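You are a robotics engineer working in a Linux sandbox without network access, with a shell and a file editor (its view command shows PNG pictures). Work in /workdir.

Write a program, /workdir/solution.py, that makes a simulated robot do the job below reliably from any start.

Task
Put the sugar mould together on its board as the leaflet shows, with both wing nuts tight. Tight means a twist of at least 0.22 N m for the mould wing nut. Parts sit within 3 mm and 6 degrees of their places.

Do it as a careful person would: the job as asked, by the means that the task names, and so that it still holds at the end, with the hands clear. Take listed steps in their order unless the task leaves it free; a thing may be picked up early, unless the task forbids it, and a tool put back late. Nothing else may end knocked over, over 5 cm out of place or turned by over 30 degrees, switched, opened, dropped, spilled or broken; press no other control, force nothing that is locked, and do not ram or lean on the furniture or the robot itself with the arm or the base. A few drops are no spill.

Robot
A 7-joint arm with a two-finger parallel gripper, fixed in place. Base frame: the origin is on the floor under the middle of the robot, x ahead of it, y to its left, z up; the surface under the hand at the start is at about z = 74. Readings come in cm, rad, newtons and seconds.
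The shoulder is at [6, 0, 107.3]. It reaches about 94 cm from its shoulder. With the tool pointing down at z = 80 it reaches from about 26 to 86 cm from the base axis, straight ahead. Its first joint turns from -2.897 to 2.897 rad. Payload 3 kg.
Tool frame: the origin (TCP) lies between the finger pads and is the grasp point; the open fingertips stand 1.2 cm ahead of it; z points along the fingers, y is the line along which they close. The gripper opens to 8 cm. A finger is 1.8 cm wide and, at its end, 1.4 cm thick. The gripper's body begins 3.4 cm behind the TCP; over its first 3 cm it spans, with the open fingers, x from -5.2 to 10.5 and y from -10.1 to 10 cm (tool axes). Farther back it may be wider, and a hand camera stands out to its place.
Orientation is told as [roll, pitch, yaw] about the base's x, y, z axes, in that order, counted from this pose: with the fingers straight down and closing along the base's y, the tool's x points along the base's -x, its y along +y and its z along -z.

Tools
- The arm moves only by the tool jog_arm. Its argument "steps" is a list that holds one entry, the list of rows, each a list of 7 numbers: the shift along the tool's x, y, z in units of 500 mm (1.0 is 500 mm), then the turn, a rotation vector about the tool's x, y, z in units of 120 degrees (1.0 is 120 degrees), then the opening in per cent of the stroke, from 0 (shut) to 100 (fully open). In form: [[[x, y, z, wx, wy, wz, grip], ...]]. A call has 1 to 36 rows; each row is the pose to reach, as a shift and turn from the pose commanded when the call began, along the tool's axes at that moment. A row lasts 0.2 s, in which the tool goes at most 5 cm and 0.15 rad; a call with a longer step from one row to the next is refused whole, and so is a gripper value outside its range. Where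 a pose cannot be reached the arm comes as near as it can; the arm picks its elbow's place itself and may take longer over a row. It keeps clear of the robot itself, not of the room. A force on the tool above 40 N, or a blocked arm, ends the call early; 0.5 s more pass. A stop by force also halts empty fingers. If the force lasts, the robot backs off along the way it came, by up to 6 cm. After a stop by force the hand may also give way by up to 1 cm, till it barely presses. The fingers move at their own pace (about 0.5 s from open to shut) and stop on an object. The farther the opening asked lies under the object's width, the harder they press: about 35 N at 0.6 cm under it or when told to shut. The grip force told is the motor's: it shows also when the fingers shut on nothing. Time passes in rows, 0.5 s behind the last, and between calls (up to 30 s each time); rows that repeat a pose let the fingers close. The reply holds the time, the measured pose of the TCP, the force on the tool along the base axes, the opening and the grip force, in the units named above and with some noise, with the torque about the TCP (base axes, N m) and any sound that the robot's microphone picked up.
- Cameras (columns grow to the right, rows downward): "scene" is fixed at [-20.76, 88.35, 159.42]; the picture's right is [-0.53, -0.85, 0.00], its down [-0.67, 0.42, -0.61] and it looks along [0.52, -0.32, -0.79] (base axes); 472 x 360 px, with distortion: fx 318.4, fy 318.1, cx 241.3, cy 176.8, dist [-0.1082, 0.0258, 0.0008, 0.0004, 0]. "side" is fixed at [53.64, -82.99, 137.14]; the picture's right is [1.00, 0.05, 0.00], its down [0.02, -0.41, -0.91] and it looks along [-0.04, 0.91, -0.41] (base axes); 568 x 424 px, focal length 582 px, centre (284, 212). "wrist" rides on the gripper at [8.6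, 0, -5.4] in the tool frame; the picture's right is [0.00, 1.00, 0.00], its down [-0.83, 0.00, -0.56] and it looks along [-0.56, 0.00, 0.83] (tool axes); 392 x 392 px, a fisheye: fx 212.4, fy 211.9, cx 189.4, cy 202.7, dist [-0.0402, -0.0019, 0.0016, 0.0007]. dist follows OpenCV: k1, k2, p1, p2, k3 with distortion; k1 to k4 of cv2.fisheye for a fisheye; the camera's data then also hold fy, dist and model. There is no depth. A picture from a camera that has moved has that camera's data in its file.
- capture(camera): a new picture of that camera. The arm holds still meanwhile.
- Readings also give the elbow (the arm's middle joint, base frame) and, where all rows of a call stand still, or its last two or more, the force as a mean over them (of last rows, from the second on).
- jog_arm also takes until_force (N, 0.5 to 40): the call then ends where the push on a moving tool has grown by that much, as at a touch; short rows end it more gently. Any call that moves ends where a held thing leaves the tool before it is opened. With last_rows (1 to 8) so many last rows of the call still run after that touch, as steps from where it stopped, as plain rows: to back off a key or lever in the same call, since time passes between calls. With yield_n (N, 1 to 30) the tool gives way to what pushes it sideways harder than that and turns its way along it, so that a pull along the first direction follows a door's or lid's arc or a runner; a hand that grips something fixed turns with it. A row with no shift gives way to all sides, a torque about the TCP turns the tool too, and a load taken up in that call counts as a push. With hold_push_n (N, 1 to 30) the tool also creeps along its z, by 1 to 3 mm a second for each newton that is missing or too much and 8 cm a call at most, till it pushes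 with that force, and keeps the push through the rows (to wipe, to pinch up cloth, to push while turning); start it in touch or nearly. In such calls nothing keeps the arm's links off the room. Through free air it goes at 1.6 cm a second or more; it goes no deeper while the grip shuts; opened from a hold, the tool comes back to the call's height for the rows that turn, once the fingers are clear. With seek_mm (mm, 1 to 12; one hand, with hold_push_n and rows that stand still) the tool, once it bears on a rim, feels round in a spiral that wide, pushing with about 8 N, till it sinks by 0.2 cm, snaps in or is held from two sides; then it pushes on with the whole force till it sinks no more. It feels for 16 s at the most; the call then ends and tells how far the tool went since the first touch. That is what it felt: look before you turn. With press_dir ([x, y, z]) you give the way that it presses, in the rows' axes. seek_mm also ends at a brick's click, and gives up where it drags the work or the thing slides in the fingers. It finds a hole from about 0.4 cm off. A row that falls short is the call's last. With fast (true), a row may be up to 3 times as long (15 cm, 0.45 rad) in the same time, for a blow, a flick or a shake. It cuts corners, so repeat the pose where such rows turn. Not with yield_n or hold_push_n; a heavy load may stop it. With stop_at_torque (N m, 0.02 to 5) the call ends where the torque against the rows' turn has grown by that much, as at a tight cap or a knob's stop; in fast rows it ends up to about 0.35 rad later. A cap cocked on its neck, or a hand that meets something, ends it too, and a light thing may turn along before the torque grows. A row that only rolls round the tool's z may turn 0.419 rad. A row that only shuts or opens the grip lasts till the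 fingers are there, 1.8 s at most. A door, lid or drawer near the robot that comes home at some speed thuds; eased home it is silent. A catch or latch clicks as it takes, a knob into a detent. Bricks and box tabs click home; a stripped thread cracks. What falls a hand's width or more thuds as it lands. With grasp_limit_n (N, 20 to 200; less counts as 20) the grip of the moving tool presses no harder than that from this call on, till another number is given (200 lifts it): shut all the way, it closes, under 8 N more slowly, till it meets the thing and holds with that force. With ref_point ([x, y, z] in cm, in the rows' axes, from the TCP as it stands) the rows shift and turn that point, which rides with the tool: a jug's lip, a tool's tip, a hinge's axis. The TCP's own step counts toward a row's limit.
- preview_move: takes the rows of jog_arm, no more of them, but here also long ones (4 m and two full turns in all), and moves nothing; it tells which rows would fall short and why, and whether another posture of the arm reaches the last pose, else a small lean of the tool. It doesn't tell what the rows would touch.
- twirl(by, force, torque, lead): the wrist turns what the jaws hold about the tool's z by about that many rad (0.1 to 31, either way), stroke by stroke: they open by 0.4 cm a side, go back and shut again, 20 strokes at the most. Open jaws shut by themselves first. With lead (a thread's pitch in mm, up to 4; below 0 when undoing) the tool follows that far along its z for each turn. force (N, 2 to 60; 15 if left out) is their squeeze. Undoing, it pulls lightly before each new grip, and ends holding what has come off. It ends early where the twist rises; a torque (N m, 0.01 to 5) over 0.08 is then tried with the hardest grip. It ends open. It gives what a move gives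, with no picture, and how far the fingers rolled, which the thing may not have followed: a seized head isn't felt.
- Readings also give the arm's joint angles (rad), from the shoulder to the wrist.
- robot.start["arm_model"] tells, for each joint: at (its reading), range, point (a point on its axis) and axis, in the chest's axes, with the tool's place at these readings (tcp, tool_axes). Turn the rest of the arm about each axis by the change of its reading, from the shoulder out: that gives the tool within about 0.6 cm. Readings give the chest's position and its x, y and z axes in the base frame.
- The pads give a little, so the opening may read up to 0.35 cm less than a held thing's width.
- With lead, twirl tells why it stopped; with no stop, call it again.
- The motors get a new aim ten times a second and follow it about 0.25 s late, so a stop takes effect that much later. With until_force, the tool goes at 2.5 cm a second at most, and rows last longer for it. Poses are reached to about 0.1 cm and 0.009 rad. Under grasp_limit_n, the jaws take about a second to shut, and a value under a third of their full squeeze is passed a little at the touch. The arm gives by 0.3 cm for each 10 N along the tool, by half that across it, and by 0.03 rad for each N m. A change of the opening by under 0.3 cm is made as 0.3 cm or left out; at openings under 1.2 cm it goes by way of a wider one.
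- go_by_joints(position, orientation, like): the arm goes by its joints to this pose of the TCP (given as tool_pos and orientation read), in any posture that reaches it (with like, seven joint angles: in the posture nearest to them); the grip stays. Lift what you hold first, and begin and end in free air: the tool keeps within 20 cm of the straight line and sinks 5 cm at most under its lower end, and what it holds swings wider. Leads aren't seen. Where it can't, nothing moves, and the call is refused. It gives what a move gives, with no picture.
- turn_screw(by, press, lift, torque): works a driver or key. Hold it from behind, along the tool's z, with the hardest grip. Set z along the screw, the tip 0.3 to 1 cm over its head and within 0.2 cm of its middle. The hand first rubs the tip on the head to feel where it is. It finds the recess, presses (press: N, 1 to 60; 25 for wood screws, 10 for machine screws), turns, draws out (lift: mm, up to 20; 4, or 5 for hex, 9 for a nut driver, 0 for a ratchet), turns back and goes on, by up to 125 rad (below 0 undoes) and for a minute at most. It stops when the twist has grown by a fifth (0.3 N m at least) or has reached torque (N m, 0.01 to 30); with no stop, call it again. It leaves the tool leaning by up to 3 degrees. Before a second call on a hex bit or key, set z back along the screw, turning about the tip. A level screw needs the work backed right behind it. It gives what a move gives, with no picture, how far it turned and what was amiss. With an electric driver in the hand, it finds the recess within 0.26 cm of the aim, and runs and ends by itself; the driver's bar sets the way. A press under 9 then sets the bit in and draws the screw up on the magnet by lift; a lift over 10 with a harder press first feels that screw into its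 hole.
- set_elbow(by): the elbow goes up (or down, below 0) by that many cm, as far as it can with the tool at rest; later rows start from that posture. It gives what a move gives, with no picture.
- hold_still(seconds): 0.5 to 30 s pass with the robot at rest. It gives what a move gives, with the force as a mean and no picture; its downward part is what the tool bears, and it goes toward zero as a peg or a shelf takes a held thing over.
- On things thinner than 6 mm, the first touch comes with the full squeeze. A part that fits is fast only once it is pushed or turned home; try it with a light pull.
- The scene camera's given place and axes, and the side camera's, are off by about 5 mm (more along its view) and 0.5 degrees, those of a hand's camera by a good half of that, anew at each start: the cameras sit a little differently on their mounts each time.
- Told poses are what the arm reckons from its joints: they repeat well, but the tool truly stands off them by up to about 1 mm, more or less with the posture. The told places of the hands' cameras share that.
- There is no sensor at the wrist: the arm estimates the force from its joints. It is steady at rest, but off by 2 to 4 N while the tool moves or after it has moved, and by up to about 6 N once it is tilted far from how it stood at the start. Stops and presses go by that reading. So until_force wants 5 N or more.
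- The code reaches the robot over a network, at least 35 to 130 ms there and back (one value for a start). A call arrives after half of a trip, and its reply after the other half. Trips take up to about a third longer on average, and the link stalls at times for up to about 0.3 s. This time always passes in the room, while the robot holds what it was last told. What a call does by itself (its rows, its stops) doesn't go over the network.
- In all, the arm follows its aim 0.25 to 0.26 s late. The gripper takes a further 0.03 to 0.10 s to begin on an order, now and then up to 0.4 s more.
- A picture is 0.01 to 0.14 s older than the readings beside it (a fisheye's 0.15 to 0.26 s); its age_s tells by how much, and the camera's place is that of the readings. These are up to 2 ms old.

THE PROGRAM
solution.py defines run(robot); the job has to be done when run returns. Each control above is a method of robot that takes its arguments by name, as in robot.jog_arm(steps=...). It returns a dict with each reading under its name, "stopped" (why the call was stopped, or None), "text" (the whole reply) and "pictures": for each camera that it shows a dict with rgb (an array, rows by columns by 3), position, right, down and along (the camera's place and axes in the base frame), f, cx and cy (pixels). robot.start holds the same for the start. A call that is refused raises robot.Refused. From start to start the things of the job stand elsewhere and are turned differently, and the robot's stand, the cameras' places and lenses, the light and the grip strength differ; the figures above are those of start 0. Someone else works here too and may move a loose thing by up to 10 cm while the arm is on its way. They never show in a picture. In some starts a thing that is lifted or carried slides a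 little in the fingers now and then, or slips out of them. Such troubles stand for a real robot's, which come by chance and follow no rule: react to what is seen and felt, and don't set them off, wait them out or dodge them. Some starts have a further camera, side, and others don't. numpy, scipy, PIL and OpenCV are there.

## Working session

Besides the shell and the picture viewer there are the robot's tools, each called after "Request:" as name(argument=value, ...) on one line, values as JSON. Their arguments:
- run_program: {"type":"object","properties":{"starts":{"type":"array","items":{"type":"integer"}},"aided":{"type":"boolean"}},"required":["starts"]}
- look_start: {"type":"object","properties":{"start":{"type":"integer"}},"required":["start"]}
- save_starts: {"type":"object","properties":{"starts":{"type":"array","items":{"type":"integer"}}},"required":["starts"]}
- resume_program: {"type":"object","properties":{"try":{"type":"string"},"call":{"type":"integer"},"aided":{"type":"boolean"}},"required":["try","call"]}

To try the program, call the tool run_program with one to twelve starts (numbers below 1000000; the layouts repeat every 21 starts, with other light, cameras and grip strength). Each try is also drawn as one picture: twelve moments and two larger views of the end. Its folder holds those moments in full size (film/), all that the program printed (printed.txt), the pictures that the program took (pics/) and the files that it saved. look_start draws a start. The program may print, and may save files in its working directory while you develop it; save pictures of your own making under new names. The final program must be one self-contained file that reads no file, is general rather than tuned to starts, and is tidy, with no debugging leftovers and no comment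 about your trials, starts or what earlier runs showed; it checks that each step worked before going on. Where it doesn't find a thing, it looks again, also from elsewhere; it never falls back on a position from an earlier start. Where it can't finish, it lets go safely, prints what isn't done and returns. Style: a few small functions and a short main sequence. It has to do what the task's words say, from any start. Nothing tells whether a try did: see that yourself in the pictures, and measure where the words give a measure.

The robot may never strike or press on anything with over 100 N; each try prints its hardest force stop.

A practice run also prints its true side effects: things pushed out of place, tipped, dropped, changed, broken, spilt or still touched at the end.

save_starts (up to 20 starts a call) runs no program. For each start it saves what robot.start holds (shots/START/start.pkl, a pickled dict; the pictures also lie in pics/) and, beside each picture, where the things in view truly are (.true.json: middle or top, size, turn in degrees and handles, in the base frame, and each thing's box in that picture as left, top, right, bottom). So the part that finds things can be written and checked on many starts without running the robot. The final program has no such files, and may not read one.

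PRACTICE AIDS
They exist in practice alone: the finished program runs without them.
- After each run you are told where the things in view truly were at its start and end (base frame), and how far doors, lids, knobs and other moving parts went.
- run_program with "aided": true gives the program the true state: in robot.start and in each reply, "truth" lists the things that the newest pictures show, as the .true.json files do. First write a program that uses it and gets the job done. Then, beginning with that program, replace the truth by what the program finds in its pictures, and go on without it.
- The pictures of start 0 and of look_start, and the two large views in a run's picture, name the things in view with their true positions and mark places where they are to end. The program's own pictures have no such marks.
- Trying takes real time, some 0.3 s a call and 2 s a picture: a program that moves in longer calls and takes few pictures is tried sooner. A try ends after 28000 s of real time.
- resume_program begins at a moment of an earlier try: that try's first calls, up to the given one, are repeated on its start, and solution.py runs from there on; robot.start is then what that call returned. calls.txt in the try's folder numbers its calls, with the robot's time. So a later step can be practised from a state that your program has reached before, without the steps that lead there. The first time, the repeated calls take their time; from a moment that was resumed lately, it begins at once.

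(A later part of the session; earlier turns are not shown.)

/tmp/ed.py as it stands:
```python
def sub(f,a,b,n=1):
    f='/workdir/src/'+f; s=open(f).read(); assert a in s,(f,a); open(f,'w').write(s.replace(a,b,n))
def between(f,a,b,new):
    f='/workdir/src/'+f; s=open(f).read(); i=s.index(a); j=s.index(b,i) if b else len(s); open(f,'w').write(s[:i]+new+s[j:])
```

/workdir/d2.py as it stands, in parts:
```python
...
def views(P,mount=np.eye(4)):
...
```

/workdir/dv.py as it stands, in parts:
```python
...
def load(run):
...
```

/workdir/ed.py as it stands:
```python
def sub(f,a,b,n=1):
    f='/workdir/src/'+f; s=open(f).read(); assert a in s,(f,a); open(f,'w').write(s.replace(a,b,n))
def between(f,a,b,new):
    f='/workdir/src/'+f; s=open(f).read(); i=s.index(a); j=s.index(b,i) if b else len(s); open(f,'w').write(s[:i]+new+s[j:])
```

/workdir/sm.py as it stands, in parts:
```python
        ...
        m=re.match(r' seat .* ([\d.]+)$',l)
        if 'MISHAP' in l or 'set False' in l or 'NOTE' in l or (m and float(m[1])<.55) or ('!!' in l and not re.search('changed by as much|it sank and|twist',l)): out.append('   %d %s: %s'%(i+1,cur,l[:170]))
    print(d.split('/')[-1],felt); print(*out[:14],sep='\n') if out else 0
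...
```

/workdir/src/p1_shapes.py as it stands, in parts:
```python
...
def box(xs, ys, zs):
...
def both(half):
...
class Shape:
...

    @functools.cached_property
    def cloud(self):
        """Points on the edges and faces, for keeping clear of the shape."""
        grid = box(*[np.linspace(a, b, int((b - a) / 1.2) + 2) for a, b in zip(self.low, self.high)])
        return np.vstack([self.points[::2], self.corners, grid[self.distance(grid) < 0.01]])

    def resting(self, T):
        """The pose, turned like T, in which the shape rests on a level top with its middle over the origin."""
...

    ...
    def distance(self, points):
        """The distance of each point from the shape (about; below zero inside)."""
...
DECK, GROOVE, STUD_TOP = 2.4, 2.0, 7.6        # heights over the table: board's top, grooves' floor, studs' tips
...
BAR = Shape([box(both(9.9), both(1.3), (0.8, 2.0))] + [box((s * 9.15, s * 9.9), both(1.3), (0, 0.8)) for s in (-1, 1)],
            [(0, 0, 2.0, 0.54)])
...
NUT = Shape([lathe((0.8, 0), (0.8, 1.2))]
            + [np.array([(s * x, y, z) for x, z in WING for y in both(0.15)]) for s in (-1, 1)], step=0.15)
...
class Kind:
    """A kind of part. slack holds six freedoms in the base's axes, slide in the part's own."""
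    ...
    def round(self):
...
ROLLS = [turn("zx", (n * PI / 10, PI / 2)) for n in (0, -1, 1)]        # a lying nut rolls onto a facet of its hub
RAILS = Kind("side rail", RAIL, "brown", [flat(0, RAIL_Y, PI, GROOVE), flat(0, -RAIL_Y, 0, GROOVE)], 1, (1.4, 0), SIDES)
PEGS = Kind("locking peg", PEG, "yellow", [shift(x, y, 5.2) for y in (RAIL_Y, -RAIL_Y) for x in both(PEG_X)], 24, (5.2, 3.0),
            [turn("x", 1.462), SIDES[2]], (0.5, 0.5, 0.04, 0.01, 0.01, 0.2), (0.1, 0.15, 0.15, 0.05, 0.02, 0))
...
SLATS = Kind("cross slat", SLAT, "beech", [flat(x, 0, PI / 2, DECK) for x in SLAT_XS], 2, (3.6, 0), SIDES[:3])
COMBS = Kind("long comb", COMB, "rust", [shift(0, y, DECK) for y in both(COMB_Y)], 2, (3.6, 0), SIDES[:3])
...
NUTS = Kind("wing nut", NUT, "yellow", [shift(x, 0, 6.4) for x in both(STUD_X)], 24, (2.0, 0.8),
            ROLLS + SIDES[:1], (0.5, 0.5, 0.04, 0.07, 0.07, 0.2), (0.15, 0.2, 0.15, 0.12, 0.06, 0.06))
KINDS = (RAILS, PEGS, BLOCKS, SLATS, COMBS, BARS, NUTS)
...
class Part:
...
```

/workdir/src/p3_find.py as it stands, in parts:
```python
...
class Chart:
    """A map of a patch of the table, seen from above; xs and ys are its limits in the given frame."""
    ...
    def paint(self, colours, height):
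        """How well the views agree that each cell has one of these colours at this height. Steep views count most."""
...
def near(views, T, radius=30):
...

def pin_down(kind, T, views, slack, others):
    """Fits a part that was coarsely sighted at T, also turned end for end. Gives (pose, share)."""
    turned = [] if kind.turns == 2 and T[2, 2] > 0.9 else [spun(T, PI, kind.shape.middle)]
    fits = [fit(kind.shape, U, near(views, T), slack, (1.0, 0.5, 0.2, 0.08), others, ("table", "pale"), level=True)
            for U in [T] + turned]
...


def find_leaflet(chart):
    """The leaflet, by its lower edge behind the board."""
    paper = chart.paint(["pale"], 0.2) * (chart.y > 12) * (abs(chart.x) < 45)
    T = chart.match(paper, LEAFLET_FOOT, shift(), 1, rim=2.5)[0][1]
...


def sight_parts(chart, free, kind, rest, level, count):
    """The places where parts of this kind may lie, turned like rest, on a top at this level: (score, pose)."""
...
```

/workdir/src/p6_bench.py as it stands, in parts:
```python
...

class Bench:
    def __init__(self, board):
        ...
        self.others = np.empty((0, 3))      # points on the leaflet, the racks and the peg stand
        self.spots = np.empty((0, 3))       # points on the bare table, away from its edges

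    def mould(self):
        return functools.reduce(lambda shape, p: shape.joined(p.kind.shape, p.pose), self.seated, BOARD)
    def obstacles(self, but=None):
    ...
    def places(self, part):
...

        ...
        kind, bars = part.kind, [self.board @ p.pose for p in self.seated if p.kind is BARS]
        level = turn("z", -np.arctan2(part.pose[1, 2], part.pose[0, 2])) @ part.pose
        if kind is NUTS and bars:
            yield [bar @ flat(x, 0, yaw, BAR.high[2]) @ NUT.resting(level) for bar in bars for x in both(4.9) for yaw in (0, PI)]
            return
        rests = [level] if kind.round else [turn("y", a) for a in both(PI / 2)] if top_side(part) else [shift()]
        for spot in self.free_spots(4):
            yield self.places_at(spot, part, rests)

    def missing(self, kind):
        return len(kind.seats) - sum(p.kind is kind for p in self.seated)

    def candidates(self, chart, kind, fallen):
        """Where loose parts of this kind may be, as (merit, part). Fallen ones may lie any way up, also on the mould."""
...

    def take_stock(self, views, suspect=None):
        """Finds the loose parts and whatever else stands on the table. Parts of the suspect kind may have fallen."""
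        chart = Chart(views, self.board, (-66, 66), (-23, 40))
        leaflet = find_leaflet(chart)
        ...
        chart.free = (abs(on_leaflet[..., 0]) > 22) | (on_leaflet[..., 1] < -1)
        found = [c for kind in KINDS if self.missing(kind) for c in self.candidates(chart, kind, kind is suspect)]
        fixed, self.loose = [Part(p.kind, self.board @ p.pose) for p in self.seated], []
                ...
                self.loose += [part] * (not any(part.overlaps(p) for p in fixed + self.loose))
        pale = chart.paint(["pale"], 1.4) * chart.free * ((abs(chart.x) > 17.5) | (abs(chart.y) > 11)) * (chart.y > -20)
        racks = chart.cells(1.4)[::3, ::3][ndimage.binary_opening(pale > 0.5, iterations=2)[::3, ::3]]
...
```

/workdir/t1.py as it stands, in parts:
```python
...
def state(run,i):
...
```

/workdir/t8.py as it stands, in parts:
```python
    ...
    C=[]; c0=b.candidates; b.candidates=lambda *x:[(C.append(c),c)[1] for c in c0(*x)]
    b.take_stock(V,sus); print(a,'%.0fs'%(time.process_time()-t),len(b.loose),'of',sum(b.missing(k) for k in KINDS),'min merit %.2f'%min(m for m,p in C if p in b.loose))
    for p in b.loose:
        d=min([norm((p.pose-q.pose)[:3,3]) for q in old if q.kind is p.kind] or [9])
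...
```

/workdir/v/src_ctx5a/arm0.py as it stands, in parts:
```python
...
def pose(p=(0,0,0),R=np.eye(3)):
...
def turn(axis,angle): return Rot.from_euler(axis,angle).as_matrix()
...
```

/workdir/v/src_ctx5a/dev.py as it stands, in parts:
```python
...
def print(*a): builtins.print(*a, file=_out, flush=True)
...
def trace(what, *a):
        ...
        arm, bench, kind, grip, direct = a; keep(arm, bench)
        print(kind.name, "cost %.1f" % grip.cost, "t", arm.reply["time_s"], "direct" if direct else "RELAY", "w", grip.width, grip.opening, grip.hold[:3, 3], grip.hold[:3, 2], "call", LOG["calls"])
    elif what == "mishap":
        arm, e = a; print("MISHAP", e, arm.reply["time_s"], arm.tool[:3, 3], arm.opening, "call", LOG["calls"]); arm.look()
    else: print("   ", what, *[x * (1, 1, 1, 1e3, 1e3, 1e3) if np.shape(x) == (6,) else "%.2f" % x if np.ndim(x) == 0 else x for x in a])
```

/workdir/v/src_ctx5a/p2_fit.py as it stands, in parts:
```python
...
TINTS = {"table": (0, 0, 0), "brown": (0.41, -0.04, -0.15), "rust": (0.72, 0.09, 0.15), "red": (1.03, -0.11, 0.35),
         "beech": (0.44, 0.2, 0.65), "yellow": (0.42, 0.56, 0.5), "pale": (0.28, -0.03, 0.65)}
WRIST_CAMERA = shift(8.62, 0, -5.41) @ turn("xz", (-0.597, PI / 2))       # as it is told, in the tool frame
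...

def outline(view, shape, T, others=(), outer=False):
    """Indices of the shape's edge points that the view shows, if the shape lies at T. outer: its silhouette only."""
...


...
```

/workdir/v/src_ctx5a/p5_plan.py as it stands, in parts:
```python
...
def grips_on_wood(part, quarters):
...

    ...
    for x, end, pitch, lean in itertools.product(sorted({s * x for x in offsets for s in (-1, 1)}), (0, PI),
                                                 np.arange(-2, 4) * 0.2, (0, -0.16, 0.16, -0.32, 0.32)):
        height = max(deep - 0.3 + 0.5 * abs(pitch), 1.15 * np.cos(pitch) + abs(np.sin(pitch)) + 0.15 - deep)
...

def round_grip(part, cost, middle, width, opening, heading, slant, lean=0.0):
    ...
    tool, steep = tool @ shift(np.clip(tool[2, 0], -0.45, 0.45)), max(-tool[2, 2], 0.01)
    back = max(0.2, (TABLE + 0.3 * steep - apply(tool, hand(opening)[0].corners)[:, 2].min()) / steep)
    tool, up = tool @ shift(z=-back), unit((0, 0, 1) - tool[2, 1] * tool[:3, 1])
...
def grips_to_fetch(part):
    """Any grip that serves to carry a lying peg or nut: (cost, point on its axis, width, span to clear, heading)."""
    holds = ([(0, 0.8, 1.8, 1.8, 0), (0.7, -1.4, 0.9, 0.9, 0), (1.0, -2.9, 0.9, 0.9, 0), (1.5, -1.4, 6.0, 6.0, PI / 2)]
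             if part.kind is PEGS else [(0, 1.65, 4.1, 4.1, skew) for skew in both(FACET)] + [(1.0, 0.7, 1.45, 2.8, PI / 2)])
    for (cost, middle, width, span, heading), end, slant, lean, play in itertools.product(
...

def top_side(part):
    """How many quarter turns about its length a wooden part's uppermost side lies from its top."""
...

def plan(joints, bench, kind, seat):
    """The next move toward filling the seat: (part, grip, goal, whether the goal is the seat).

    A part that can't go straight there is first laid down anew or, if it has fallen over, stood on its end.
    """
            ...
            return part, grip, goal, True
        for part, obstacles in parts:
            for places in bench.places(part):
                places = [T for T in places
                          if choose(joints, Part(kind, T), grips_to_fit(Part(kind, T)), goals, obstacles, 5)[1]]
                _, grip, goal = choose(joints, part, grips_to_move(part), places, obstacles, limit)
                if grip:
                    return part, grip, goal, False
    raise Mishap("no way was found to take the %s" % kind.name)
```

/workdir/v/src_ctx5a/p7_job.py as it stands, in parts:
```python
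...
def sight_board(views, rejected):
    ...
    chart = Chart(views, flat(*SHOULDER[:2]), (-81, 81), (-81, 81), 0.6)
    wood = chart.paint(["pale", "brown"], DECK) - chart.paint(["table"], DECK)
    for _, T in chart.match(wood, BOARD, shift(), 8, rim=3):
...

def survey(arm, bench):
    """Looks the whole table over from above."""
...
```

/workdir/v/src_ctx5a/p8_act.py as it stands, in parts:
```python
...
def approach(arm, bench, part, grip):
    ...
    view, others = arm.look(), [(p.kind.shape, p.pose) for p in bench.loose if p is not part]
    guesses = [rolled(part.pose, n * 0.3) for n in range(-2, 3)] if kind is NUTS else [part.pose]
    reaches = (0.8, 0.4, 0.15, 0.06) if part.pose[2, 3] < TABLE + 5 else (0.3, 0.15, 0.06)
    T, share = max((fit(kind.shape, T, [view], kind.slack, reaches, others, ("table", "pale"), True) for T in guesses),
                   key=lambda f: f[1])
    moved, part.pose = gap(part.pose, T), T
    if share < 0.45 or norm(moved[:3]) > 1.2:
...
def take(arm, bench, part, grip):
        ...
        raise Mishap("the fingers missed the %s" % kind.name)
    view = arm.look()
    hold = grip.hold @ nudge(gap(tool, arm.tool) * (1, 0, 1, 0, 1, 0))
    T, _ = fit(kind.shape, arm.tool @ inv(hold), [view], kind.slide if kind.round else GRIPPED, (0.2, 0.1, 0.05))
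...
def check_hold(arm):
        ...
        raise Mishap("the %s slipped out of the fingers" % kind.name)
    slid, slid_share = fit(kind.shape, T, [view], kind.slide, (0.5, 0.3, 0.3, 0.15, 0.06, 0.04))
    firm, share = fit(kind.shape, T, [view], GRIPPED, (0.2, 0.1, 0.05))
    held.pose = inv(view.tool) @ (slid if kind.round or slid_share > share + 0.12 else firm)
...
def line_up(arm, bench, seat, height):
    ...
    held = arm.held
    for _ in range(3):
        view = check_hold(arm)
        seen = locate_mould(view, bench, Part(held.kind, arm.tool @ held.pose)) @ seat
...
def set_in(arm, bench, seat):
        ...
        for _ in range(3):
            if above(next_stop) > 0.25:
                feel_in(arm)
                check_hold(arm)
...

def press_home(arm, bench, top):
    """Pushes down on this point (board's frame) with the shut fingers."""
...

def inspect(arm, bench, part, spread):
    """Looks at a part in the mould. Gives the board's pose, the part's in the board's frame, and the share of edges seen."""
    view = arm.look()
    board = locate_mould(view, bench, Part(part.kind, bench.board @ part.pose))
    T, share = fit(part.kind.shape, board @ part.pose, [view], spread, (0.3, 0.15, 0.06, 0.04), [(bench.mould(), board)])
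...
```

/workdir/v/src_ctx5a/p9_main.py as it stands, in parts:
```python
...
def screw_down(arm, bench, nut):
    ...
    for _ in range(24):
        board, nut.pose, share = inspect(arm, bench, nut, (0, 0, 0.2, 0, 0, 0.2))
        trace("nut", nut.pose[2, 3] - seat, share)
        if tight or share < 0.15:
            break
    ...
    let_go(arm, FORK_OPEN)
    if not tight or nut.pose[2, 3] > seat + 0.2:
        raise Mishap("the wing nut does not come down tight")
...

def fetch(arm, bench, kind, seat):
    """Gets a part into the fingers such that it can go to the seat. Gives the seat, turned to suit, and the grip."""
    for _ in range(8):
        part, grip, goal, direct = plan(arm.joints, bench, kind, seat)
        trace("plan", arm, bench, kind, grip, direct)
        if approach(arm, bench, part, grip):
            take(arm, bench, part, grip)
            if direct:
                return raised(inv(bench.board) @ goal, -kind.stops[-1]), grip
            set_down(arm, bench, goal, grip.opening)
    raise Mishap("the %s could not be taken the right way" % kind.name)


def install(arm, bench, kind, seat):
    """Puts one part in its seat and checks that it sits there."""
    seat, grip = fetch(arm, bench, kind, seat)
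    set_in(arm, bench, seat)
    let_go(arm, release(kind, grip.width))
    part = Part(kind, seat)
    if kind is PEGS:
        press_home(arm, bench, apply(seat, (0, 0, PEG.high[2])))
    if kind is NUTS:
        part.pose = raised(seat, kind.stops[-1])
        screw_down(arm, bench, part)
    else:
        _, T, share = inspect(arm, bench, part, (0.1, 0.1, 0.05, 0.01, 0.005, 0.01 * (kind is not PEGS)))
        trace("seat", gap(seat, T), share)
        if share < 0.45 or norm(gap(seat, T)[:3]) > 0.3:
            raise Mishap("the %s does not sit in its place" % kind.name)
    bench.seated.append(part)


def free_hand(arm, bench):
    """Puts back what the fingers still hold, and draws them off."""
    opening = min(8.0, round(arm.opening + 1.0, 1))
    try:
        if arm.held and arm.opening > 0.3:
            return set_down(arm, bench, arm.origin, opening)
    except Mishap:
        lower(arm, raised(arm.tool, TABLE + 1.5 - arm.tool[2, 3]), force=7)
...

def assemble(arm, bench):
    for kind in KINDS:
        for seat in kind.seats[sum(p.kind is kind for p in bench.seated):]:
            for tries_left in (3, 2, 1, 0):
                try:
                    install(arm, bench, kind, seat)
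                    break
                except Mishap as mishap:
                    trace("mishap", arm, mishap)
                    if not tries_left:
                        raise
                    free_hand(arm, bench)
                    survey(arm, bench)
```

```bash
cd /workdir && cat > e1.py <<'E'
exec(open('/workdir/ed.py').read())
between('p6_bench.py','    def candidates(','    def take_stock(','''    def sightings(self, chart, kind, fallen):
        """Where loose parts of this kind may be: (credit, pose, slack). Fallen ones may lie any way up, and on things."""
        count, in_rack = self.missing(kind), 0.2 * (kind in (SLATS, COMBS))
        for score, T in sight_parts(chart, chart.free & off_board(chart), kind, kind.rests[0], in_rack, count + 2):
            yield 0.25 + score / 2, T, kind.slack
        yield from [(0.5, p.pose, kind.slack) for p in self.loose if p.kind is kind and p.pose[2, 3] > TABLE + 5]
        if fallen:
            alike = np.vstack([p.cloud for p in self.seated if p.kind.colour == kind.colour] + [np.full(3, 999)])
            free = chart.free & (cKDTree(alike[:, :2]).query(np.dstack([chart.x, chart.y]), distance_upper_bound=1)[0] > 0.7)
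            for rest, level in itertools.product(kind.rests, (0, 1.2, DECK, 5.2, 6.6)[:3 + 2 * bool(self.seated)]):
                for score, T in sight_parts(chart, free, kind, rest, level, count + 1):
                    yield (score / 2, T, (0.7, 0.7, 0.7, 0.1, 0.1, 0.2)) if level else (0.15 + score / 2, T, kind.slack)
            yield from [(0.5, self.board @ raised(kind.seats[-count], h), kind.slack) for h in {0, kind.stops[-1]}]

    def candidates(self, chart, kind, fallen):
        """The sightings that a fit bears out, as (merit, part)."""
        for credit, T, slack in self.sightings(chart, kind, fallen):
            T, share = pin_down(kind, T, chart.views, slack, [(self.mould(), self.board)] * fallen)
            if share > 0.3:
                yield share + credit, Part(kind, T)

''')
sub('p6_bench.py',"((abs(chart.x) > 17.5) | (abs(chart.y) > 11)) * (chart.y > -20)","off_board(chart) * (chart.y > -20)")
sub('p6_bench.py',"class Bench:",'''def off_board(chart):
    return (abs(chart.x) > 17.5) | (abs(chart.y) > 11)


class Bench:''')
E
python e1.py; python - <<'E'
import pickle,os
P=pickle.load(open('/workdir/runs/015_start29/pics.pkl','rb')); print(len(P),[(i,round(p['t'])) for i,p in enumerate(P)][-4:]); print(pickle.load(open('/workdir/runs/015_start29/log.pkl','rb')).keys())
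P=pickle.load(open('/workdir/runs/033_start67/pics.pkl','rb')); print([(i,round(p['t'])) for i,p in enumerate(P) if 1253<p['t']<1275 or 1645<p['t']<1660])
E
N=7 python t8.py 033_start68:145:5 033_start63:21:0 033_start68:37:1 & python t8.py 033_start68:88:3  033_start67:184:6; wait
```

```text
102 [(98, 761), (99, 765), (100, 768), (101, 771)]
dict_keys(['fits', 'calls', 'states'])
[(147, 1254), (148, 1262), (149, 1266), (150, 1269), (151, 1273), (183, 1646), (184, 1646), (185, 1656), (186, 1660)]
033_start68:88:3 36s 10 of 10 min merit 1.23
   * 1.40 [ 37.7 -11.7   1.8] up [-0. -0.  1.]
   * 1.40 [50.3  9.4  1.4] up [0. 0. 1.]
   * 1.31 [ 41.6 -12.2   1.8] up [ 0. -0.  1.]
   * 1.30 [ 33.7 -11.2   1.8] up [-0. -0.  1.]
     1.30 [50.3  9.4  1.3] up [0. 0. 1.]
033_start67:184:6 21s 1 of 1 min merit 1.05
   * 1.05 [13.8  4.9  7.3] up [-0.38  0.92 -0.03]
     0.65 [13.6  5.2  7.4] up [-0.    1.   -0.01]
     0.65 [13.8  5.1  7.2] up [0.37 0.93 0.01]
     0.62 [14.   5.6  6.5] up [ 0.03  1.   -0.01]
     0.61 [13.8  6.   6.6] up [ 0.34  0.94 -0.  ]
033_start68:145:5 34s 4 of 4 min merit 1.15
   * 1.39 [-10.9 -12.4   1.4] up [0. 1. 0.]
   * 1.32 [ 11. -19.   1.] up [0. 0. 1.]
     1.22 [ 11. -19.   1.] up [0. 0. 1.]
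     1.17 [-10.9 -12.4   1.9] up [-0.01  1.   -0.  ]
     1.06 [ 11.  -19.2   1. ] up [ 0. -0. -1.]
     1.04 [-10.9 -12.4   2.7] up [-0.03  1.   -0.04]
     1.00 [ 11.  -18.9   1.4] up [0.   0.03 1.  ]
033_start63:21:0 47s 19 of 19 min merit 0.94
   * 1.51 [-31.   -3.    1.6] up [-0. -0.  1.]
     1.41 [-31.   -3.    1.6] up [-0. -0.  1.]
     1.41 [-31.   -3.    1.6] up [ 0. -0. -1.]
     1.17 [-31.   -3.    1.6] up [-0. -0.  1.]
     1.16 [-31.   -3.    1.6] up [ 0. -0. -1.]
     1.07 [-31.  -11.4   1.6] up [ 0. -0. -1.]
     1.05 [-31.   -3.    1.6] up [-0. -0.  1.]
033_start68:37:1 28s 16 of 16 min merit 1.19
   * 1.49 [22.1 -3.4  0.8] up [0.   0.99 0.12]
   * 1.48 [32.5 22.3  0.8] up [-0.    0.99  0.11]
   * 1.44 [18.4 18.   0.8] up [0.   0.99 0.11]
     1.39 [22.1 -3.4  0.8] up [0.   0.99 0.12]
     1.38 [32.5 22.3  0.8] up [-0.    0.99  0.11]
     1.34 [18.4 18.   0.8] up [0.   0.99 0.11]
     1.18 [22.1 -3.4  0.8] up [-0.02  0.99  0.15]
```

```bash
cd /workdir && sed -i 's/for m,p in sorted(\[c for c in C if c\[1\].kind is sus\],key=lambda c:-c\[0\])\[:int(os.environ.get(.N.,5))\]/for m,p in sorted([c for c in C if c[1].kind is sus and (c[1] is b_last or not any(c[1].overlaps(q) for q in b.loose if q is not b_last))],key=lambda c:-c[0])[:int(os.environ.get("N",5))]/; s/^    for p in b.loose:$/    b_last=([p for p in b.loose if p.kind is sus] or [None])[-1]\n    for p in b.loose:/' t8.py && N=8 python t8.py 033_start63:21:0
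```

```text
033_start63:21:0 47s 19 of 19 min merit 0.94
   * 0.94 [0.2 7.8 3.7] up [-0.  0.  1.]
     0.68 [ 57.  -23.4   2.6] up [ 0.01 -1.    0.03]
     0.65 [-66.8   0.1   2.5] up [ 0.02 -1.    0.01]
     0.58 [-30.8  -2.6   2.6] up [-0.06 -1.    0.08]
     0.48 [-63.7  -3.4   3.8] up [ 0.03  0.01 -1.  ]
```

View /workdir/v/a.jpg

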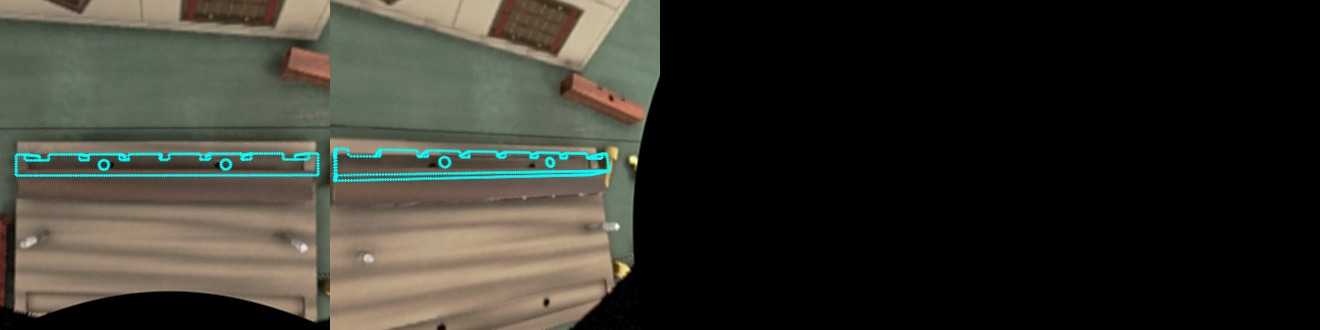

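```bash
cd /workdir && cat > t9.py <<'E'
exec(open('t5.py').read())
def tint(v):
    red, green, blue = np.log(cv2.GaussianBlur(v.rgb, (0, 0), 0.7) + 6).transpose(2, 0, 1)
    t = np.dstack([red - green, green - blue, (red + green + blue) / 3]); lit = t[(t[..., 2] > 3) & (t[..., 1] > 0)]
    return (t-np.median(lit[lit[:, 0] < np.percentile(lit[:, 0], 5) + 0.08], axis=0)).astype(np.float32)
def samp(V,pts):
    v=min(V,key=lambda v:norm(v.camera[:2,3]-pts.mean(0)[:2]-0)); pts=pts[v.shows(pts)]; s=v.sample(v.project(pts[None]),tint(v))[0]
    return '%s b10-90 %s'%(np.median(s,0).round(2),np.percentile(s[:,2],(10,90)).round(2))
for s in (63,64,65,66,67,68,70,71,72,74):
    r='033_start%d'%s; P=load(r); b=state(r,0); V=views(P[8:18],P[8]['mount'])
    print(s,'deck',samp(V,apply(b.board,box(np.arange(-12,12.),np.arange(-6,6.),[2.4]))),'| rail',samp(V,np.vstack([apply(p.pose,box(np.arange(-15,15.,.5),(-.75,-.6),[3.2])) for p in b.loose if p.kind is RAILS])),'| pale',samp(V,b.others[-300:][b.others[-300:,2]>76.3]))
E
python t9.py
```

```text
63 deck [0.34 0.   0.43] b10-90 [0.21 0.56] | rail [ 0.38 -0.05 -0.12] b10-90 [-0.22 -0.01] | pale [ 0.19 -0.07  0.7 ] b10-90 [0.26 1.06]
64 deck [0.33 0.01 0.45] b10-90 [0.25 0.6 ] | rail [ 0.39 -0.05 -0.14] b10-90 [-0.2  -0.05] | pale [ 0.2  -0.09  0.84] b10-90 [-0.27  0.97]
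65 deck [0.34 0.03 0.45] b10-90 [0.27 0.6 ] | rail [ 0.38 -0.03 -0.12] b10-90 [-0.25  0.02] | pale [ 0.19 -0.07  0.75] b10-90 [-0.08  0.91]
66 deck [0.35 0.01 0.42] b10-90 [0.24 0.58] | rail [ 0.39 -0.04 -0.16] b10-90 [-0.23 -0.07] | pale [ 0.19 -0.09  0.86] b10-90 [0.13 0.99]
67 deck [0.33 0.01 0.45] b10-90 [0.25 0.61] | rail [ 0.38 -0.04 -0.12] b10-90 [-0.21  0.01] | pale [ 0.19 -0.09  0.9 ] b10-90 [0.08 0.99]
68 deck [0.35 0.03 0.44] b10-90 [0.23 0.6 ] | rail [ 0.4  -0.04 -0.17] b10-90 [-0.25  0.05] | pale [ 0.2  -0.08  0.9 ] b10-90 [0.17 0.99]
70 deck [0.34 0.03 0.44] b10-90 [0.24 0.6 ] | rail [ 0.39 -0.05 -0.16] b10-90 [-0.3  -0.04] | pale [ 0.21 -0.08  0.76] b10-90 [0.18 0.99]
71 deck [0.34 0.03 0.46] b10-90 [0.24 0.6 ] | rail [ 0.4  -0.04 -0.19] b10-90 [-0.28 -0.06] | pale [ 0.19 -0.09  0.9 ] b10-90 [-0.1   0.99]
72 deck [0.34 0.02 0.46] b10-90 [0.24 0.6 ] | rail [ 0.4  -0.05 -0.15] b10-90 [-0.26 -0.05] | pale [ 0.2  -0.07  0.96] b10-90 [0.31 0.99]
74 deck [0.33 0.01 0.45] b10-90 [0.26 0.6 ] | rail [ 0.39 -0.04 -0.13] b10-90 [-0.2   0.11] | pale [ 0.2  -0.08  0.8 ] b10-90 [-0.17  0.96]
```

```bash
cd /workdir && cat > e1.py <<'E'
exec(open('/workdir/ed.py').read())
sub('p2_fit.py','''"yellow": (0.42, 0.56, 0.5), "pale": (0.28, -0.03, 0.65)}''','''"yellow": (0.42, 0.56, 0.5), "deck": (0.34, 0.02, 0.45), "pale": (0.22, -0.06, 0.8)}
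GROUND = ("table", "deck", "pale")''')
sub('p2_fit.py','def outline(','''def hue(part, views):
    """How much of the part's colour the views show where it is thought to be."""
    core = apply(part.pose, part.kind.shape.core)
    odds = np.concatenate([v.sample(v.project(core[None]), v.colours[part.kind.colour])[0][v.shows(core)] for v in views])
    return odds.sum() / max(len(odds), 1)


def outline(''')
sub('p1_shapes.py','    def resting(','''    @functools.cached_property
    def core(self):
        """Points well inside the shape."""
        grid = box(*[np.linspace(a, b, 9) for a, b in zip(self.low, self.high)])
        return grid[self.distance(grid) < -0.1]

    def resting(''')
sub('p3_find.py','others, ("table", "pale"), level=True)','others, GROUND, level=True)')
sub('p8_act.py','("table", "pale")','GROUND')
sub('p3_find.py','chart.paint(["pale"], 0.2)','chart.paint(["pale", "deck"], 0.2)')
sub('p6_bench.py','chart.paint(["pale"], 1.4)','chart.paint(["pale", "deck"], 1.4)')
sub('p7_job.py','chart.paint(["pale", "brown"], DECK)','chart.paint(["deck", "pale", "brown"], DECK)')
between('p6_bench.py','    def candidates(','        chart = Chart(','''    def candidates(self, chart, kind, lost):
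        """The sightings that a fit bears out, as (merit, part). A lost part has likely not turned much."""
        fallen = bool(lost) and lost.kind is kind
        for credit, T, slack in self.sightings(chart, kind, fallen):
            T, share = pin_down(kind, T, chart.views, slack, [(self.mould(), self.board)] * fallen)
            if share > 0.3 and hue(Part(kind, T), near(chart.views, T)) > 0.2:
                yield share + credit - (0.02 * norm(gap(lost.pose, T)[3:]) if fallen else 0), Part(kind, T)

    def take_stock(self, views, lost=None):
        """Finds the loose parts and whatever else stands on the table. lost is a part, as last seen, that may have fallen."""
''')
sub('p6_bench.py','self.candidates(chart, kind, kind is suspect)','self.candidates(chart, kind, lost)')
E
python e1.py; sed -i 's/b.take_stock(V,sus)/b.take_stock(V,sus and Part(sus,b.board))/; s/^    b_last=/    print("   hue",{k.name.split()[1]:round(float(min(hue(p,near(V,p.pose)) for p in b.loose if p.kind is k)),2) for k in KINDS if any(p.kind is k for p in b.loose)})\n    b_last=/' t8.py
cat > t9.py <<'E'
exec(open('t5.py').read())
for d in sorted(glob.glob('runs/033*')):
    L=pickle.load(open(d+'/log.pkl','rb')); P=load(d[5:]); F=[f for f in L['fits'] if f['name']=='NUT' and f['by']=='inspect']
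    if F: print(d[9:],' '.join('%d'%(100*hue(Part(NUTS,f['T']),views([P[f['pic']]],P[f['pic']]['mount']))) for f in F))
E
(N=4 python t8.py 033_start63:21:0; python t9.py) & python t8.py 033_start65:8: 033_start71:8: 033_start74:8: 033_start67:184:6; wait
```

```text
033_start63:21:0 49s 19 of 19 min merit 0.97
   hue {'rail': 0.8, 'peg': 0.95, 'block': 0.99, 'slat': 0.91, 'comb': 0.93, 'bar': 0.94, 'nut': 0.97}
   * 0.97 [0.3 7.8 3.7] up [0. 0. 1.]
     0.81 [0.  5.9 1.1] up [ 0. -1. -0.]
     0.80 [0.1 5.7 3.9] up [-0.   -0.99  0.1 ]
     0.69 [0.  5.7 3.5] up [-0.01  1.    0.  ]
start64 86 90 87 88 90 87 88 81 87 85 79 78 72 87 83 85 82 85 81 80 82 80 78 74 72 65 77
start66 94 93 93 93 93 92 90 91 90 87 79 74 70 58 58 90 84 87 86 86 85 85 86 84 85 80 74 64 68 71
start67 0 1 2 1 0 0 0 0 0 0 0 1 1 1 0 1 1 1 0 0 1 1 2 1 91 89 89 89 88 86 87 86 86 85 83 74 72 73
start70 90 93 93 93 94 91 90 89 91 91 90 86 75 62 88 90 89 89 89 88 88 87 87 87 86 78 76 74
start71 88 91 92 91 90 89 89 85 87 89 79 76 72 49 58 89 86 89 88 89 85 86 88 83 84 81 75 72 82
start72 0 2 2 2 1 1 0 1 1 1 1 1 1 1 1 0 1 1 1 1 1 1 1 1
033_start65:8: 16s 19 of 19 min merit 1.20
   hue {'rail': 0.91, 'peg': 0.89, 'block': 0.98, 'slat': 0.86, 'comb': 0.91, 'bar': 0.9, 'nut': 0.95}
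033_start71:8: 16s 19 of 19 min merit 1.25
   hue {'rail': 0.94, 'peg': 0.93, 'block': 0.97, 'slat': 0.78, 'comb': 0.96, 'bar': 0.8, 'nut': 0.93}
033_start74:8: 16s 19 of 19 min merit 1.20
   hue {'rail': 0.92, 'peg': 0.9, 'block': 0.96, 'slat': 0.88, 'comb': 0.91, 'bar': 0.74, 'nut': 0.94}
033_start67:184:6 21s 1 of 1 min merit 1.01
   hue {'nut': 0.86}
   * 1.01 [13.8  4.9  7.3] up [-0.38  0.92 -0.03]
     0.61 [13.8  5.1  7.2] up [0.37 0.93 0.01]
     0.60 [13.6  5.2  7.4] up [-0.  1. -0.]
     0.60 [14.1  5.4  6.2] up [0.3  0.95 0.  ]
     0.59 [13.7  5.6  5.9] up [ 0.02  1.   -0.02]
```

```bash
cd /workdir && cat > e1.py <<'E'
exec(open('/workdir/ed.py').read())
# ---- finding
between('p3_find.py','def pin_down(','def find_leaflet(','''def pin_down(kind, T, views, others, askew):
    """Fits a part that was coarsely sighted at T, also turned end for end. Gives (pose, share)."""
    slack = (0.7, 0.7, 0.7, 0.15 if kind.round else 0.03, 0.15, 0.15) if askew else kind.slack
    turned = [] if kind.turns == 2 and T[2, 2] > 0.9 else [spun(T, PI, kind.shape.middle)]
    fits = [fit(kind.shape, U, near(views, T), slack, (1.0, 0.5, 0.2, 0.08), others, GROUND, not askew) for U in [T] + turned]
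    return max(fits, key=lambda f: f[1])


''')
between('p6_bench.py','    def sightings(','    def take_stock(','''    def sightings(self, chart, kind, fallen):
        """Where loose parts of this kind may be: (credit, pose, askew). Fallen ones may lie any way up, and on things."""
        count, in_rack, table = self.missing(kind), 0.2 * (kind in (SLATS, COMBS)), chart.free & off_board(chart)
        for score, T in sight_parts(chart, table, kind, kind.rests[0], in_rack, count + 2):
            yield 0.25 + score / 2, T, False
        yield from [(0.5, p.pose, False) for p in self.loose if p.kind is kind and p.pose[2, 3] > TABLE + 5]
        if fallen:
            alike = np.vstack([p.cloud for p in self.seated if p.kind.colour == kind.colour] + [np.full(3, 999)])
            free = chart.free & (cKDTree(alike[:, :2]).query(np.dstack([chart.x, chart.y]), distance_upper_bound=1)[0] > 0.7)
            for rest, level in itertools.product(kind.rests, (0, 1.2, DECK, 5.2, 6.6)[:3 + 2 * bool(self.seated)]):
                for score, T in sight_parts(chart, free if level >= DECK else table, kind, rest, level, count + 1):
                    yield 0.15 * (level == 0) + score / 2, T, level > 0
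            yield from [(0.2, self.board @ raised(kind.seats[-count], h), False) for h in {0, kind.stops[-1]}]

    def candidates(self, chart, kind, lost):
        """The sightings that a fit bears out, as (merit, part). A lost part has likely not turned much."""
        fallen = bool(lost) and lost.kind is kind
        for credit, T, askew in self.sightings(chart, kind, fallen):
            T, share = pin_down(kind, T, chart.views, [(self.mould(), self.board)] * fallen, askew)
            if share > 0.3 and hue(Part(kind, T), near(chart.views, T)) > 0.3:
                yield share + credit - (0.01 * norm(gap(lost.pose, T)[3:]) if fallen else 0), Part(kind, T)

''')
between('p6_bench.py','''        level = turn("z", -np''','        for spot in self.free_spots','''        if kind is NUTS and bars:
            rests = [NUT.resting(roll @ turn("z", PI * (part.pose[2, 1] < 0))) for roll in ROLLS[1:]]
            yield [bar @ flat(x, 0, yaw, BAR.high[2]) @ rest
                   for bar, x, yaw, rest in itertools.product(bars, both(4.9), both(PI / 2), rests)]
            return
        level = turn("z", -np.arctan2(part.pose[1, 2], part.pose[0, 2])) @ part.pose
        rests = [level] if kind.round else [turn("y", a) for a in both(PI / 2)] if top_side(part) else [shift()]
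''')
sub('p6_bench.py',"        self.spots = np.empty((0, 3))       # points on the bare table, away from its edges\n","        self.spots = np.empty((0, 3))       # points on the bare table, away from its edges\n        self.surveys = 0\n")
sub('p6_bench.py','    def missing(','''    def claim(self, kind, seat):
        """Takes a loose part that lies in this seat already off the list. Gives it, in the board's frame, or None."""
        for part in self.loose:
            off = inv(self.board @ seat) @ part.pose
            along = 1 if kind.round else abs(off[0, 0]) if kind.turns == 2 else off[0, 0]
            if part.kind is kind and norm(off[:2, 3]) < 0.3 and off[2, 3] < kind.stops[-1] + 0.3 and min(along, off[2, 2]) > 0.99:
                self.loose.remove(part)
                return Part(kind, seat @ flat(0, 0, heading_of(off), off[2, 3]) if kind is NUTS else seat)

    def missing(''')
# ---- survey
between('p7_job.py','def survey(',None,'''def follow_board(bench, views):
    """Finds the board again if it has been shifted."""
    for guess in (lambda: bench.board, lambda: sight_board(views, [])):
        T = flat(*guess()[:2, 3], heading_of(guess()), bench.board[2, 3])
        T, share = fit(bench.mould(), T, near(views, T), (1, 1, 0, 0, 0, 0.05), (1.0, 0.5, 0.2, 0.08), ground=["table"])
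        if share > 0.45:
            bench.board = T if norm(gap(bench.board, T) * (1, 1, 1, 0, 0, 15)) > 0.2 else bench.board
            return


def survey(arm, bench, lost=None):
    """Looks the whole table over from above, each time from other places, and from close by where a part was lost."""
    aside, views = (0, 7, -7)[bench.surveys % 3], []
    stations = [(x + aside, 18, 34, 0) for x in range(-46, 47, 23)] + [(x + aside, -10, 31, -0.26) for x in range(46, -47, -23)]
    if lost:
        x, y, _ = apply(inv(bench.board), lost.pose[:3, 3])
        stations = [(x + dx, min(y + dy, 12), 24, -0.15) for dx, dy in ((-8, -5), (0, 3), (8, -5))] + stations
    lowest = max([p.cloud[:, 2].max() for p in bench.loose], default=TABLE) - TABLE + 14
    arm.grip, bench.surveys = 8.0, bench.surveys + 1
    for x, y, z, pitch in stations:
        place = apply(bench.board, (x, y, max(z, lowest)))
        travel(arm, camera_at(place, heading_of(bench.board) + PI / 2, pitch), bench.obstacles())
        views.append(arm.look())
    follow_board(bench, views)
    bench.take_stock(views, lost)
''')
# ---- planning
sub('p5_plan.py','(0, -0.16, 0.16, -0.32, 0.32)','np.arange(-3, 4) * 0.16')
sub('p5_plan.py','''    back = max(0.2, (TABLE + 0.3 * steep -''','''    floor = part.pose[2, 3] - 0.9 if TABLE + 2 < part.pose[2, 3] < TABLE + 6.5 else TABLE
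    back = max(0.2, (floor + 0.3 * steep -''')
sub('p5_plan.py',", (1.0, -2.9, 0.9, 0.9, 0), (1.5, -1.4, 6.0, 6.0, PI / 2)]\n             if part.kind is PEGS else",", (1.0, -2.9, 0.9, 0.9, 0)] if part.kind is PEGS else\n            ")
sub('p5_plan.py','def top_side(','''def touches(part):
    """Ways to put the shut fingers on the part's top."""
    cloud = part.cloud
    x, y, z = cloud[cloud[:, 2] > cloud[:, 2].max() - 0.2].mean(0)
    for n, pitch in itertools.product(range(12), (0, 0.3, 0.55)):
        tool = flat(x, y, heading_of(part.pose) + n * PI / 6, z) @ turn("y", -pitch) @ FINGERS_DOWN @ shift(-(pitch > 0), 0, -1.15)
        yield Grip(4 * pitch, 0, 0, *inv(part.pose) @ [raised(tool, HOVER), tool, tool])


def top_side(''')
sub('p5_plan.py','def plan(','''def choose_slide(joints, bench, part, obstacles):
    """The best way to slide a hemmed-in part under a fingertip to where it can be gripped: (cost, touch, goal)."""
    def space(T):
        return part.kind.shape.distance(apply(inv(T), obstacles)).min()

    _, touch, _ = choose(joints, part, touches(part), [part.pose], obstacles, 30)
    ways, least, table = [(np.inf, None, None)], min(space(part.pose) - 0.1, 0.5), cKDTree(bench.spots[:, :2])
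    tippy = part.kind in (SLATS, COMBS) and not top_side(part)
    for angle in heading_of(part.pose) + np.arange(0, 12, 6 if tippy else 1) * PI / 6 if touch else []:
        for distance in np.arange(1, 16):
            slid = Part(part.kind, shift(distance * np.cos(angle), distance * np.sin(angle)) @ part.pose)
            if space(slid.pose) < least or np.isinf(effort(joints, (slid.pose @ touch.hold)[None], [0], obstacles)[0]):
                break
            if distance % 3 == 0 and table.query(slid.pose[:2, 3])[0] < 8:
                cost = choose(joints, slid, grips_to_move(slid), [slid.pose], obstacles, 5)[0]
                ways.append((cost + 0.1 * distance - 0.3 * min(space(slid.pose), 4), touch, slid.pose))
    return min(ways, key=lambda w: w[0])


def plan(''')
sub('p5_plan.py','''    raise Mishap("no way was found''','''    for part, obstacles in parts:
        _, touch, goal = choose_slide(joints, bench, part, obstacles)
        if touch:
            return part, touch, goal, False
    raise Mishap("no way was found''')
sub('p5_plan.py',"is first laid down anew or, if it has fallen over, stood on its end.","is first laid down anew, stood on its end if it has fallen over, or slid free.")
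# ---- acting
sub('p8_act.py','''    guesses = [rolled(part.pose, n * 0.3) for n in range(-2, 3)] if kind is NUTS else [part.pose]
''','''    guesses = [rolled(part.pose, n * PI / 10) for n in (0, -1, 1)] if kind is NUTS else [part.pose]
''')
between('p8_act.py','    T, share = max((fit(kind.shape, T, [view], kind.slack','    moved, part.pose','''    fits = [fit(kind.shape, T, [view], kind.slack, reaches, others, GROUND, True) for T in guesses]
    T, share = max(fits, key=lambda f: f[1] + 0.08 * (f is fits[0]))
''')
sub('p8_act.py','''    slid, slid_share = fit(kind.shape, T, [view], kind.slide, (0.5, 0.3, 0.3, 0.15, 0.06, 0.04))
''','''    slid, slid_share = T, 0.0
    for scatter in np.r_[np.zeros((1, 6)), np.random.default_rng(0).normal(0, 1.5, (10 * kind.round, 6))]:
        if slid_share < 0.55:
            tried = fit(kind.shape, T @ nudge(scatter * kind.slide), [view], kind.slide, (0.5, 0.3, 0.3, 0.15, 0.06, 0.04))
            slid, slid_share = max((slid, slid_share), tried, key=lambda f: f[1])
''')
sub('p8_act.py',"            if above(next_stop) > 0.25:\n","            if above(next_stop) > (0.06 if held.kind is NUTS and not felt else 0.25):\n")
sub('p8_act.py',"        for _ in range(3):\n            if above","        for felt in range(3):\n            if above")
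sub('p8_act.py','def press_home(','''def slide(arm, part, touch, goal):
    """Presses the shut fingers on the part and slides it to the goal."""
    tool = part.pose @ touch.come
    lower(arm, raised(tool, 0.6), force=7) and arm.move(raised(tool, -1.0), step=0.13, until_force=7)
    pressing = raised(arm.tool, -0.25)
    arm.move(pressing, shift(*(goal - part.pose)[:3, 3]) @ pressing, step=0.4, until_force=22)
    trace("slid", arm.reply["contact_force"], (arm.tool - tool)[:3, 3], (goal - part.pose)[:3, 3])
    arm.move(raised(arm.tool, HOVER), step=1.0)
    part.pose = goal


def press_home(''')
sub('p9_main.py','''        trace("nut", nut.pose[2, 3] - seat, share)
        if tight or share < 0.15:''','''        there = hue(Part(NUTS, board @ nut.pose), [view]) > 0.25
        trace("nut", nut.pose[2, 3] - seat, share)
        if tight or not there:''')
sub('p9_main.py','        board, nut.pose, share = inspect(arm, bench, nut,','        view = arm.look()\n        board, nut.pose, share = inspect(view, bench, nut,')
sub('p9_main.py','if not tight or nut.pose[2, 3] > seat + 0.2:','if not (there and tight and nut.pose[2, 3] < seat + 0.2):')
between('p8_act.py','def inspect(','    board = locate_mould','''def inspect(view, bench, part, spread):
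    """Finds a part in the mould. Gives the board's pose, the part's in the board's frame, and the share of edges seen."""
''')
between('p9_main.py','def fetch(','def free_hand(','''def fetch(arm, bench, kind, seat):
    """Gets a part into the fingers such that it can go to the seat. Gives the seat, turned to suit, and the grip."""
    for _ in range(10):
        part, grip, goal, direct = plan(arm.joints, bench, kind, seat)
        trace("plan", arm, bench, kind, grip, direct)
        if not approach(arm, bench, part, grip):
            continue
        if not grip.width:
            slide(arm, part, grip, goal)
            survey(arm, bench, part)
            continue
        take(arm, bench, part, grip)
        if direct:
            return raised(inv(bench.board) @ goal, -kind.stops[-1]), grip
        set_down(arm, bench, goal, grip.opening)
    raise Mishap("the %s could not be taken the right way" % kind.name)


def install(arm, bench, kind, seat):
    """Puts one part in its seat and checks that it sits there."""
    part = fell_in = bench.claim(kind, seat)
    if not part:
        seat, grip = fetch(arm, bench, kind, seat)
        set_in(arm, bench, seat)
        let_go(arm, release(kind, grip.width))
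        part = Part(kind, raised(seat, kind.stops[-1] * (kind is NUTS)))
    if kind is NUTS:
        screw_down(arm, bench, part)
    else:
        if kind is PEGS or fell_in:
            press_home(arm, bench, apply(seat, (4 * (kind is not PEGS), 0, kind.shape.high[2])))
        _, T, share = inspect(arm.look(), bench, part, (0.1, 0.1, 0.05, 0.01, 0.005, 0.01 * (kind is not PEGS)))
        trace("seat", gap(seat, T), share)
        if share < 0.45 or norm(gap(seat, T)[:3]) > 0.3:
            raise Mishap("the %s does not sit in its place" % kind.name)
    bench.seated.append(part)


''')
between('p9_main.py','def assemble(',None,'''def assemble(arm, bench):
    """Fills the seats in the leaflet's order. After a mishap it looks the table over and tries again."""
    for kind in KINDS:
        for seat in kind.seats[-bench.missing(kind):] if bench.missing(kind) else []:
            for tries_left in range(7, -1, -1):
                try:
                    install(arm, bench, kind, seat)
                    break
                except Mishap as mishap:
                    trace("mishap", arm, mishap)
                    if not tries_left:
                        raise
                    lost = Part(kind, arm.tool @ arm.held.pose if arm.held else shift(*arm.tool[:3, 3]))
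                    free_hand(arm, bench)
                    survey(arm, bench, lost)
''')
sub('dev.py','''    else: print("   ", what,''','''    elif what == "stock":
        bench, lost = a
        for p in bench.loose:
            if lost and p.kind is lost.kind: print("    stock", p.kind.name, apply(inv(bench.board) @ p.pose, p.kind.shape.middle), "up", p.pose[2, :3])
    else: print("   ", what,''')
sub('p7_job.py','    bench.take_stock(views, lost)\n','    bench.take_stock(views, lost)\n    trace("stock", bench, lost)\n')
sub('dev.py','"direct" if direct else "RELAY"','"direct" if direct else "RELAY" if grip.width else "SLIDE"')
s=open('sm.py').read()
s=s.replace("if 'MISHAP' in l or","if 'MISHAP' in l or 'SLIDE' in l or (' stock' in l and not re.search(r'up \\[-?0\\. -?0\\. 1\\. ?\\]|0.99 0.1|0.99 -0.1',l)) or").replace("it sank and|twist'","it sank and|twist|torque grew|left the tool|None'")
open('sm.py','w').write(s)
E
python e1.py; sh mk.sh src/dev.py src/xr.py
cat > plan_test.py <<'E'
exec(open('t5.py').read())
F=pickle.load(open('found.pkl','rb'))
def bench(s):
    B,o,L=F[s]; b=Bench(B); b.others=o; b.loose=[Part(KINDS[k],T) for k,T in L]
    b.spots=apply(B,box(np.arange(-60,60.),np.arange(-18,36.),[0])); return b
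def go(s,b):
    line=''; t=time.time()
    for k in KINDS:
        for seat in k.seats[len(k.seats)-b.missing(k):]:
            try:
                for _ in range(4):
                    p,g,goal,direct=plan(J,b,k,seat)
                    if g.cost>4: line+='\n    %.1f '%g.cost+where(b,p)
                    if direct: break
                    if not g.width: line+='\n    SLIDE '+where(b,p)+' by %s'%(inv(b.board)@(goal-p.pose))[:2,3].round(1)
                    else: line+=' [%s %.1f]'%(k.name.split()[1],g.cost)
                    p.pose=goal
            except Mishap as e: p=[p for p in b.loose if p.kind is k][0]; line+='\n    NO WAY '+where(b,p)
            b.loose.remove(p); b.seated.append(Part(k,seat))
    print(s,'%.0fs'%(time.time()-t),line,flush=True)
for s in sys.argv[1:]: go(s,state(s.split(':')[0],int(s.split(':')[1])) if ':' in s else bench(int(s)))
E
export OMP_NUM_THREADS=1; timeout 550 python plan_test.py 6 16 18 033_start74:-1 & timeout 550 python plan_test.py 10 12 033_start65:-1; wait
```

```text
10 47s  [peg 1.0] [nut 0.6]
6 67s 
    5.1 side rail uv [-30.3  -2.6   0.1] r 65 yaw-rel -46
12 61s  [peg 1.3] [peg 1.3] [peg 1.7] [nut 0.6]
16 47s 
    6.7 side rail uv [-10.7  17.8  -0. ] r 73 yaw-rel -108
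18 88s  [peg 1.0]
    5.1 cross slat uv [30.6 32.4  0.2] r 87 yaw-rel -98 [nut 0.6] [nut 2.0]
033_start65:-1 147s 
    SLIDE locking peg uv [11.4 16.5  0.9] r 62 yaw-rel -87 by [ 5.4 -2.6] [peg 1.0] [nut 1.0]
033_start74:-1 118s 
    SLIDE locking peg uv [34.5  0.6  0.9] r 53 yaw-rel -137 by [-4.3 14.4] [nut 1.6]
```

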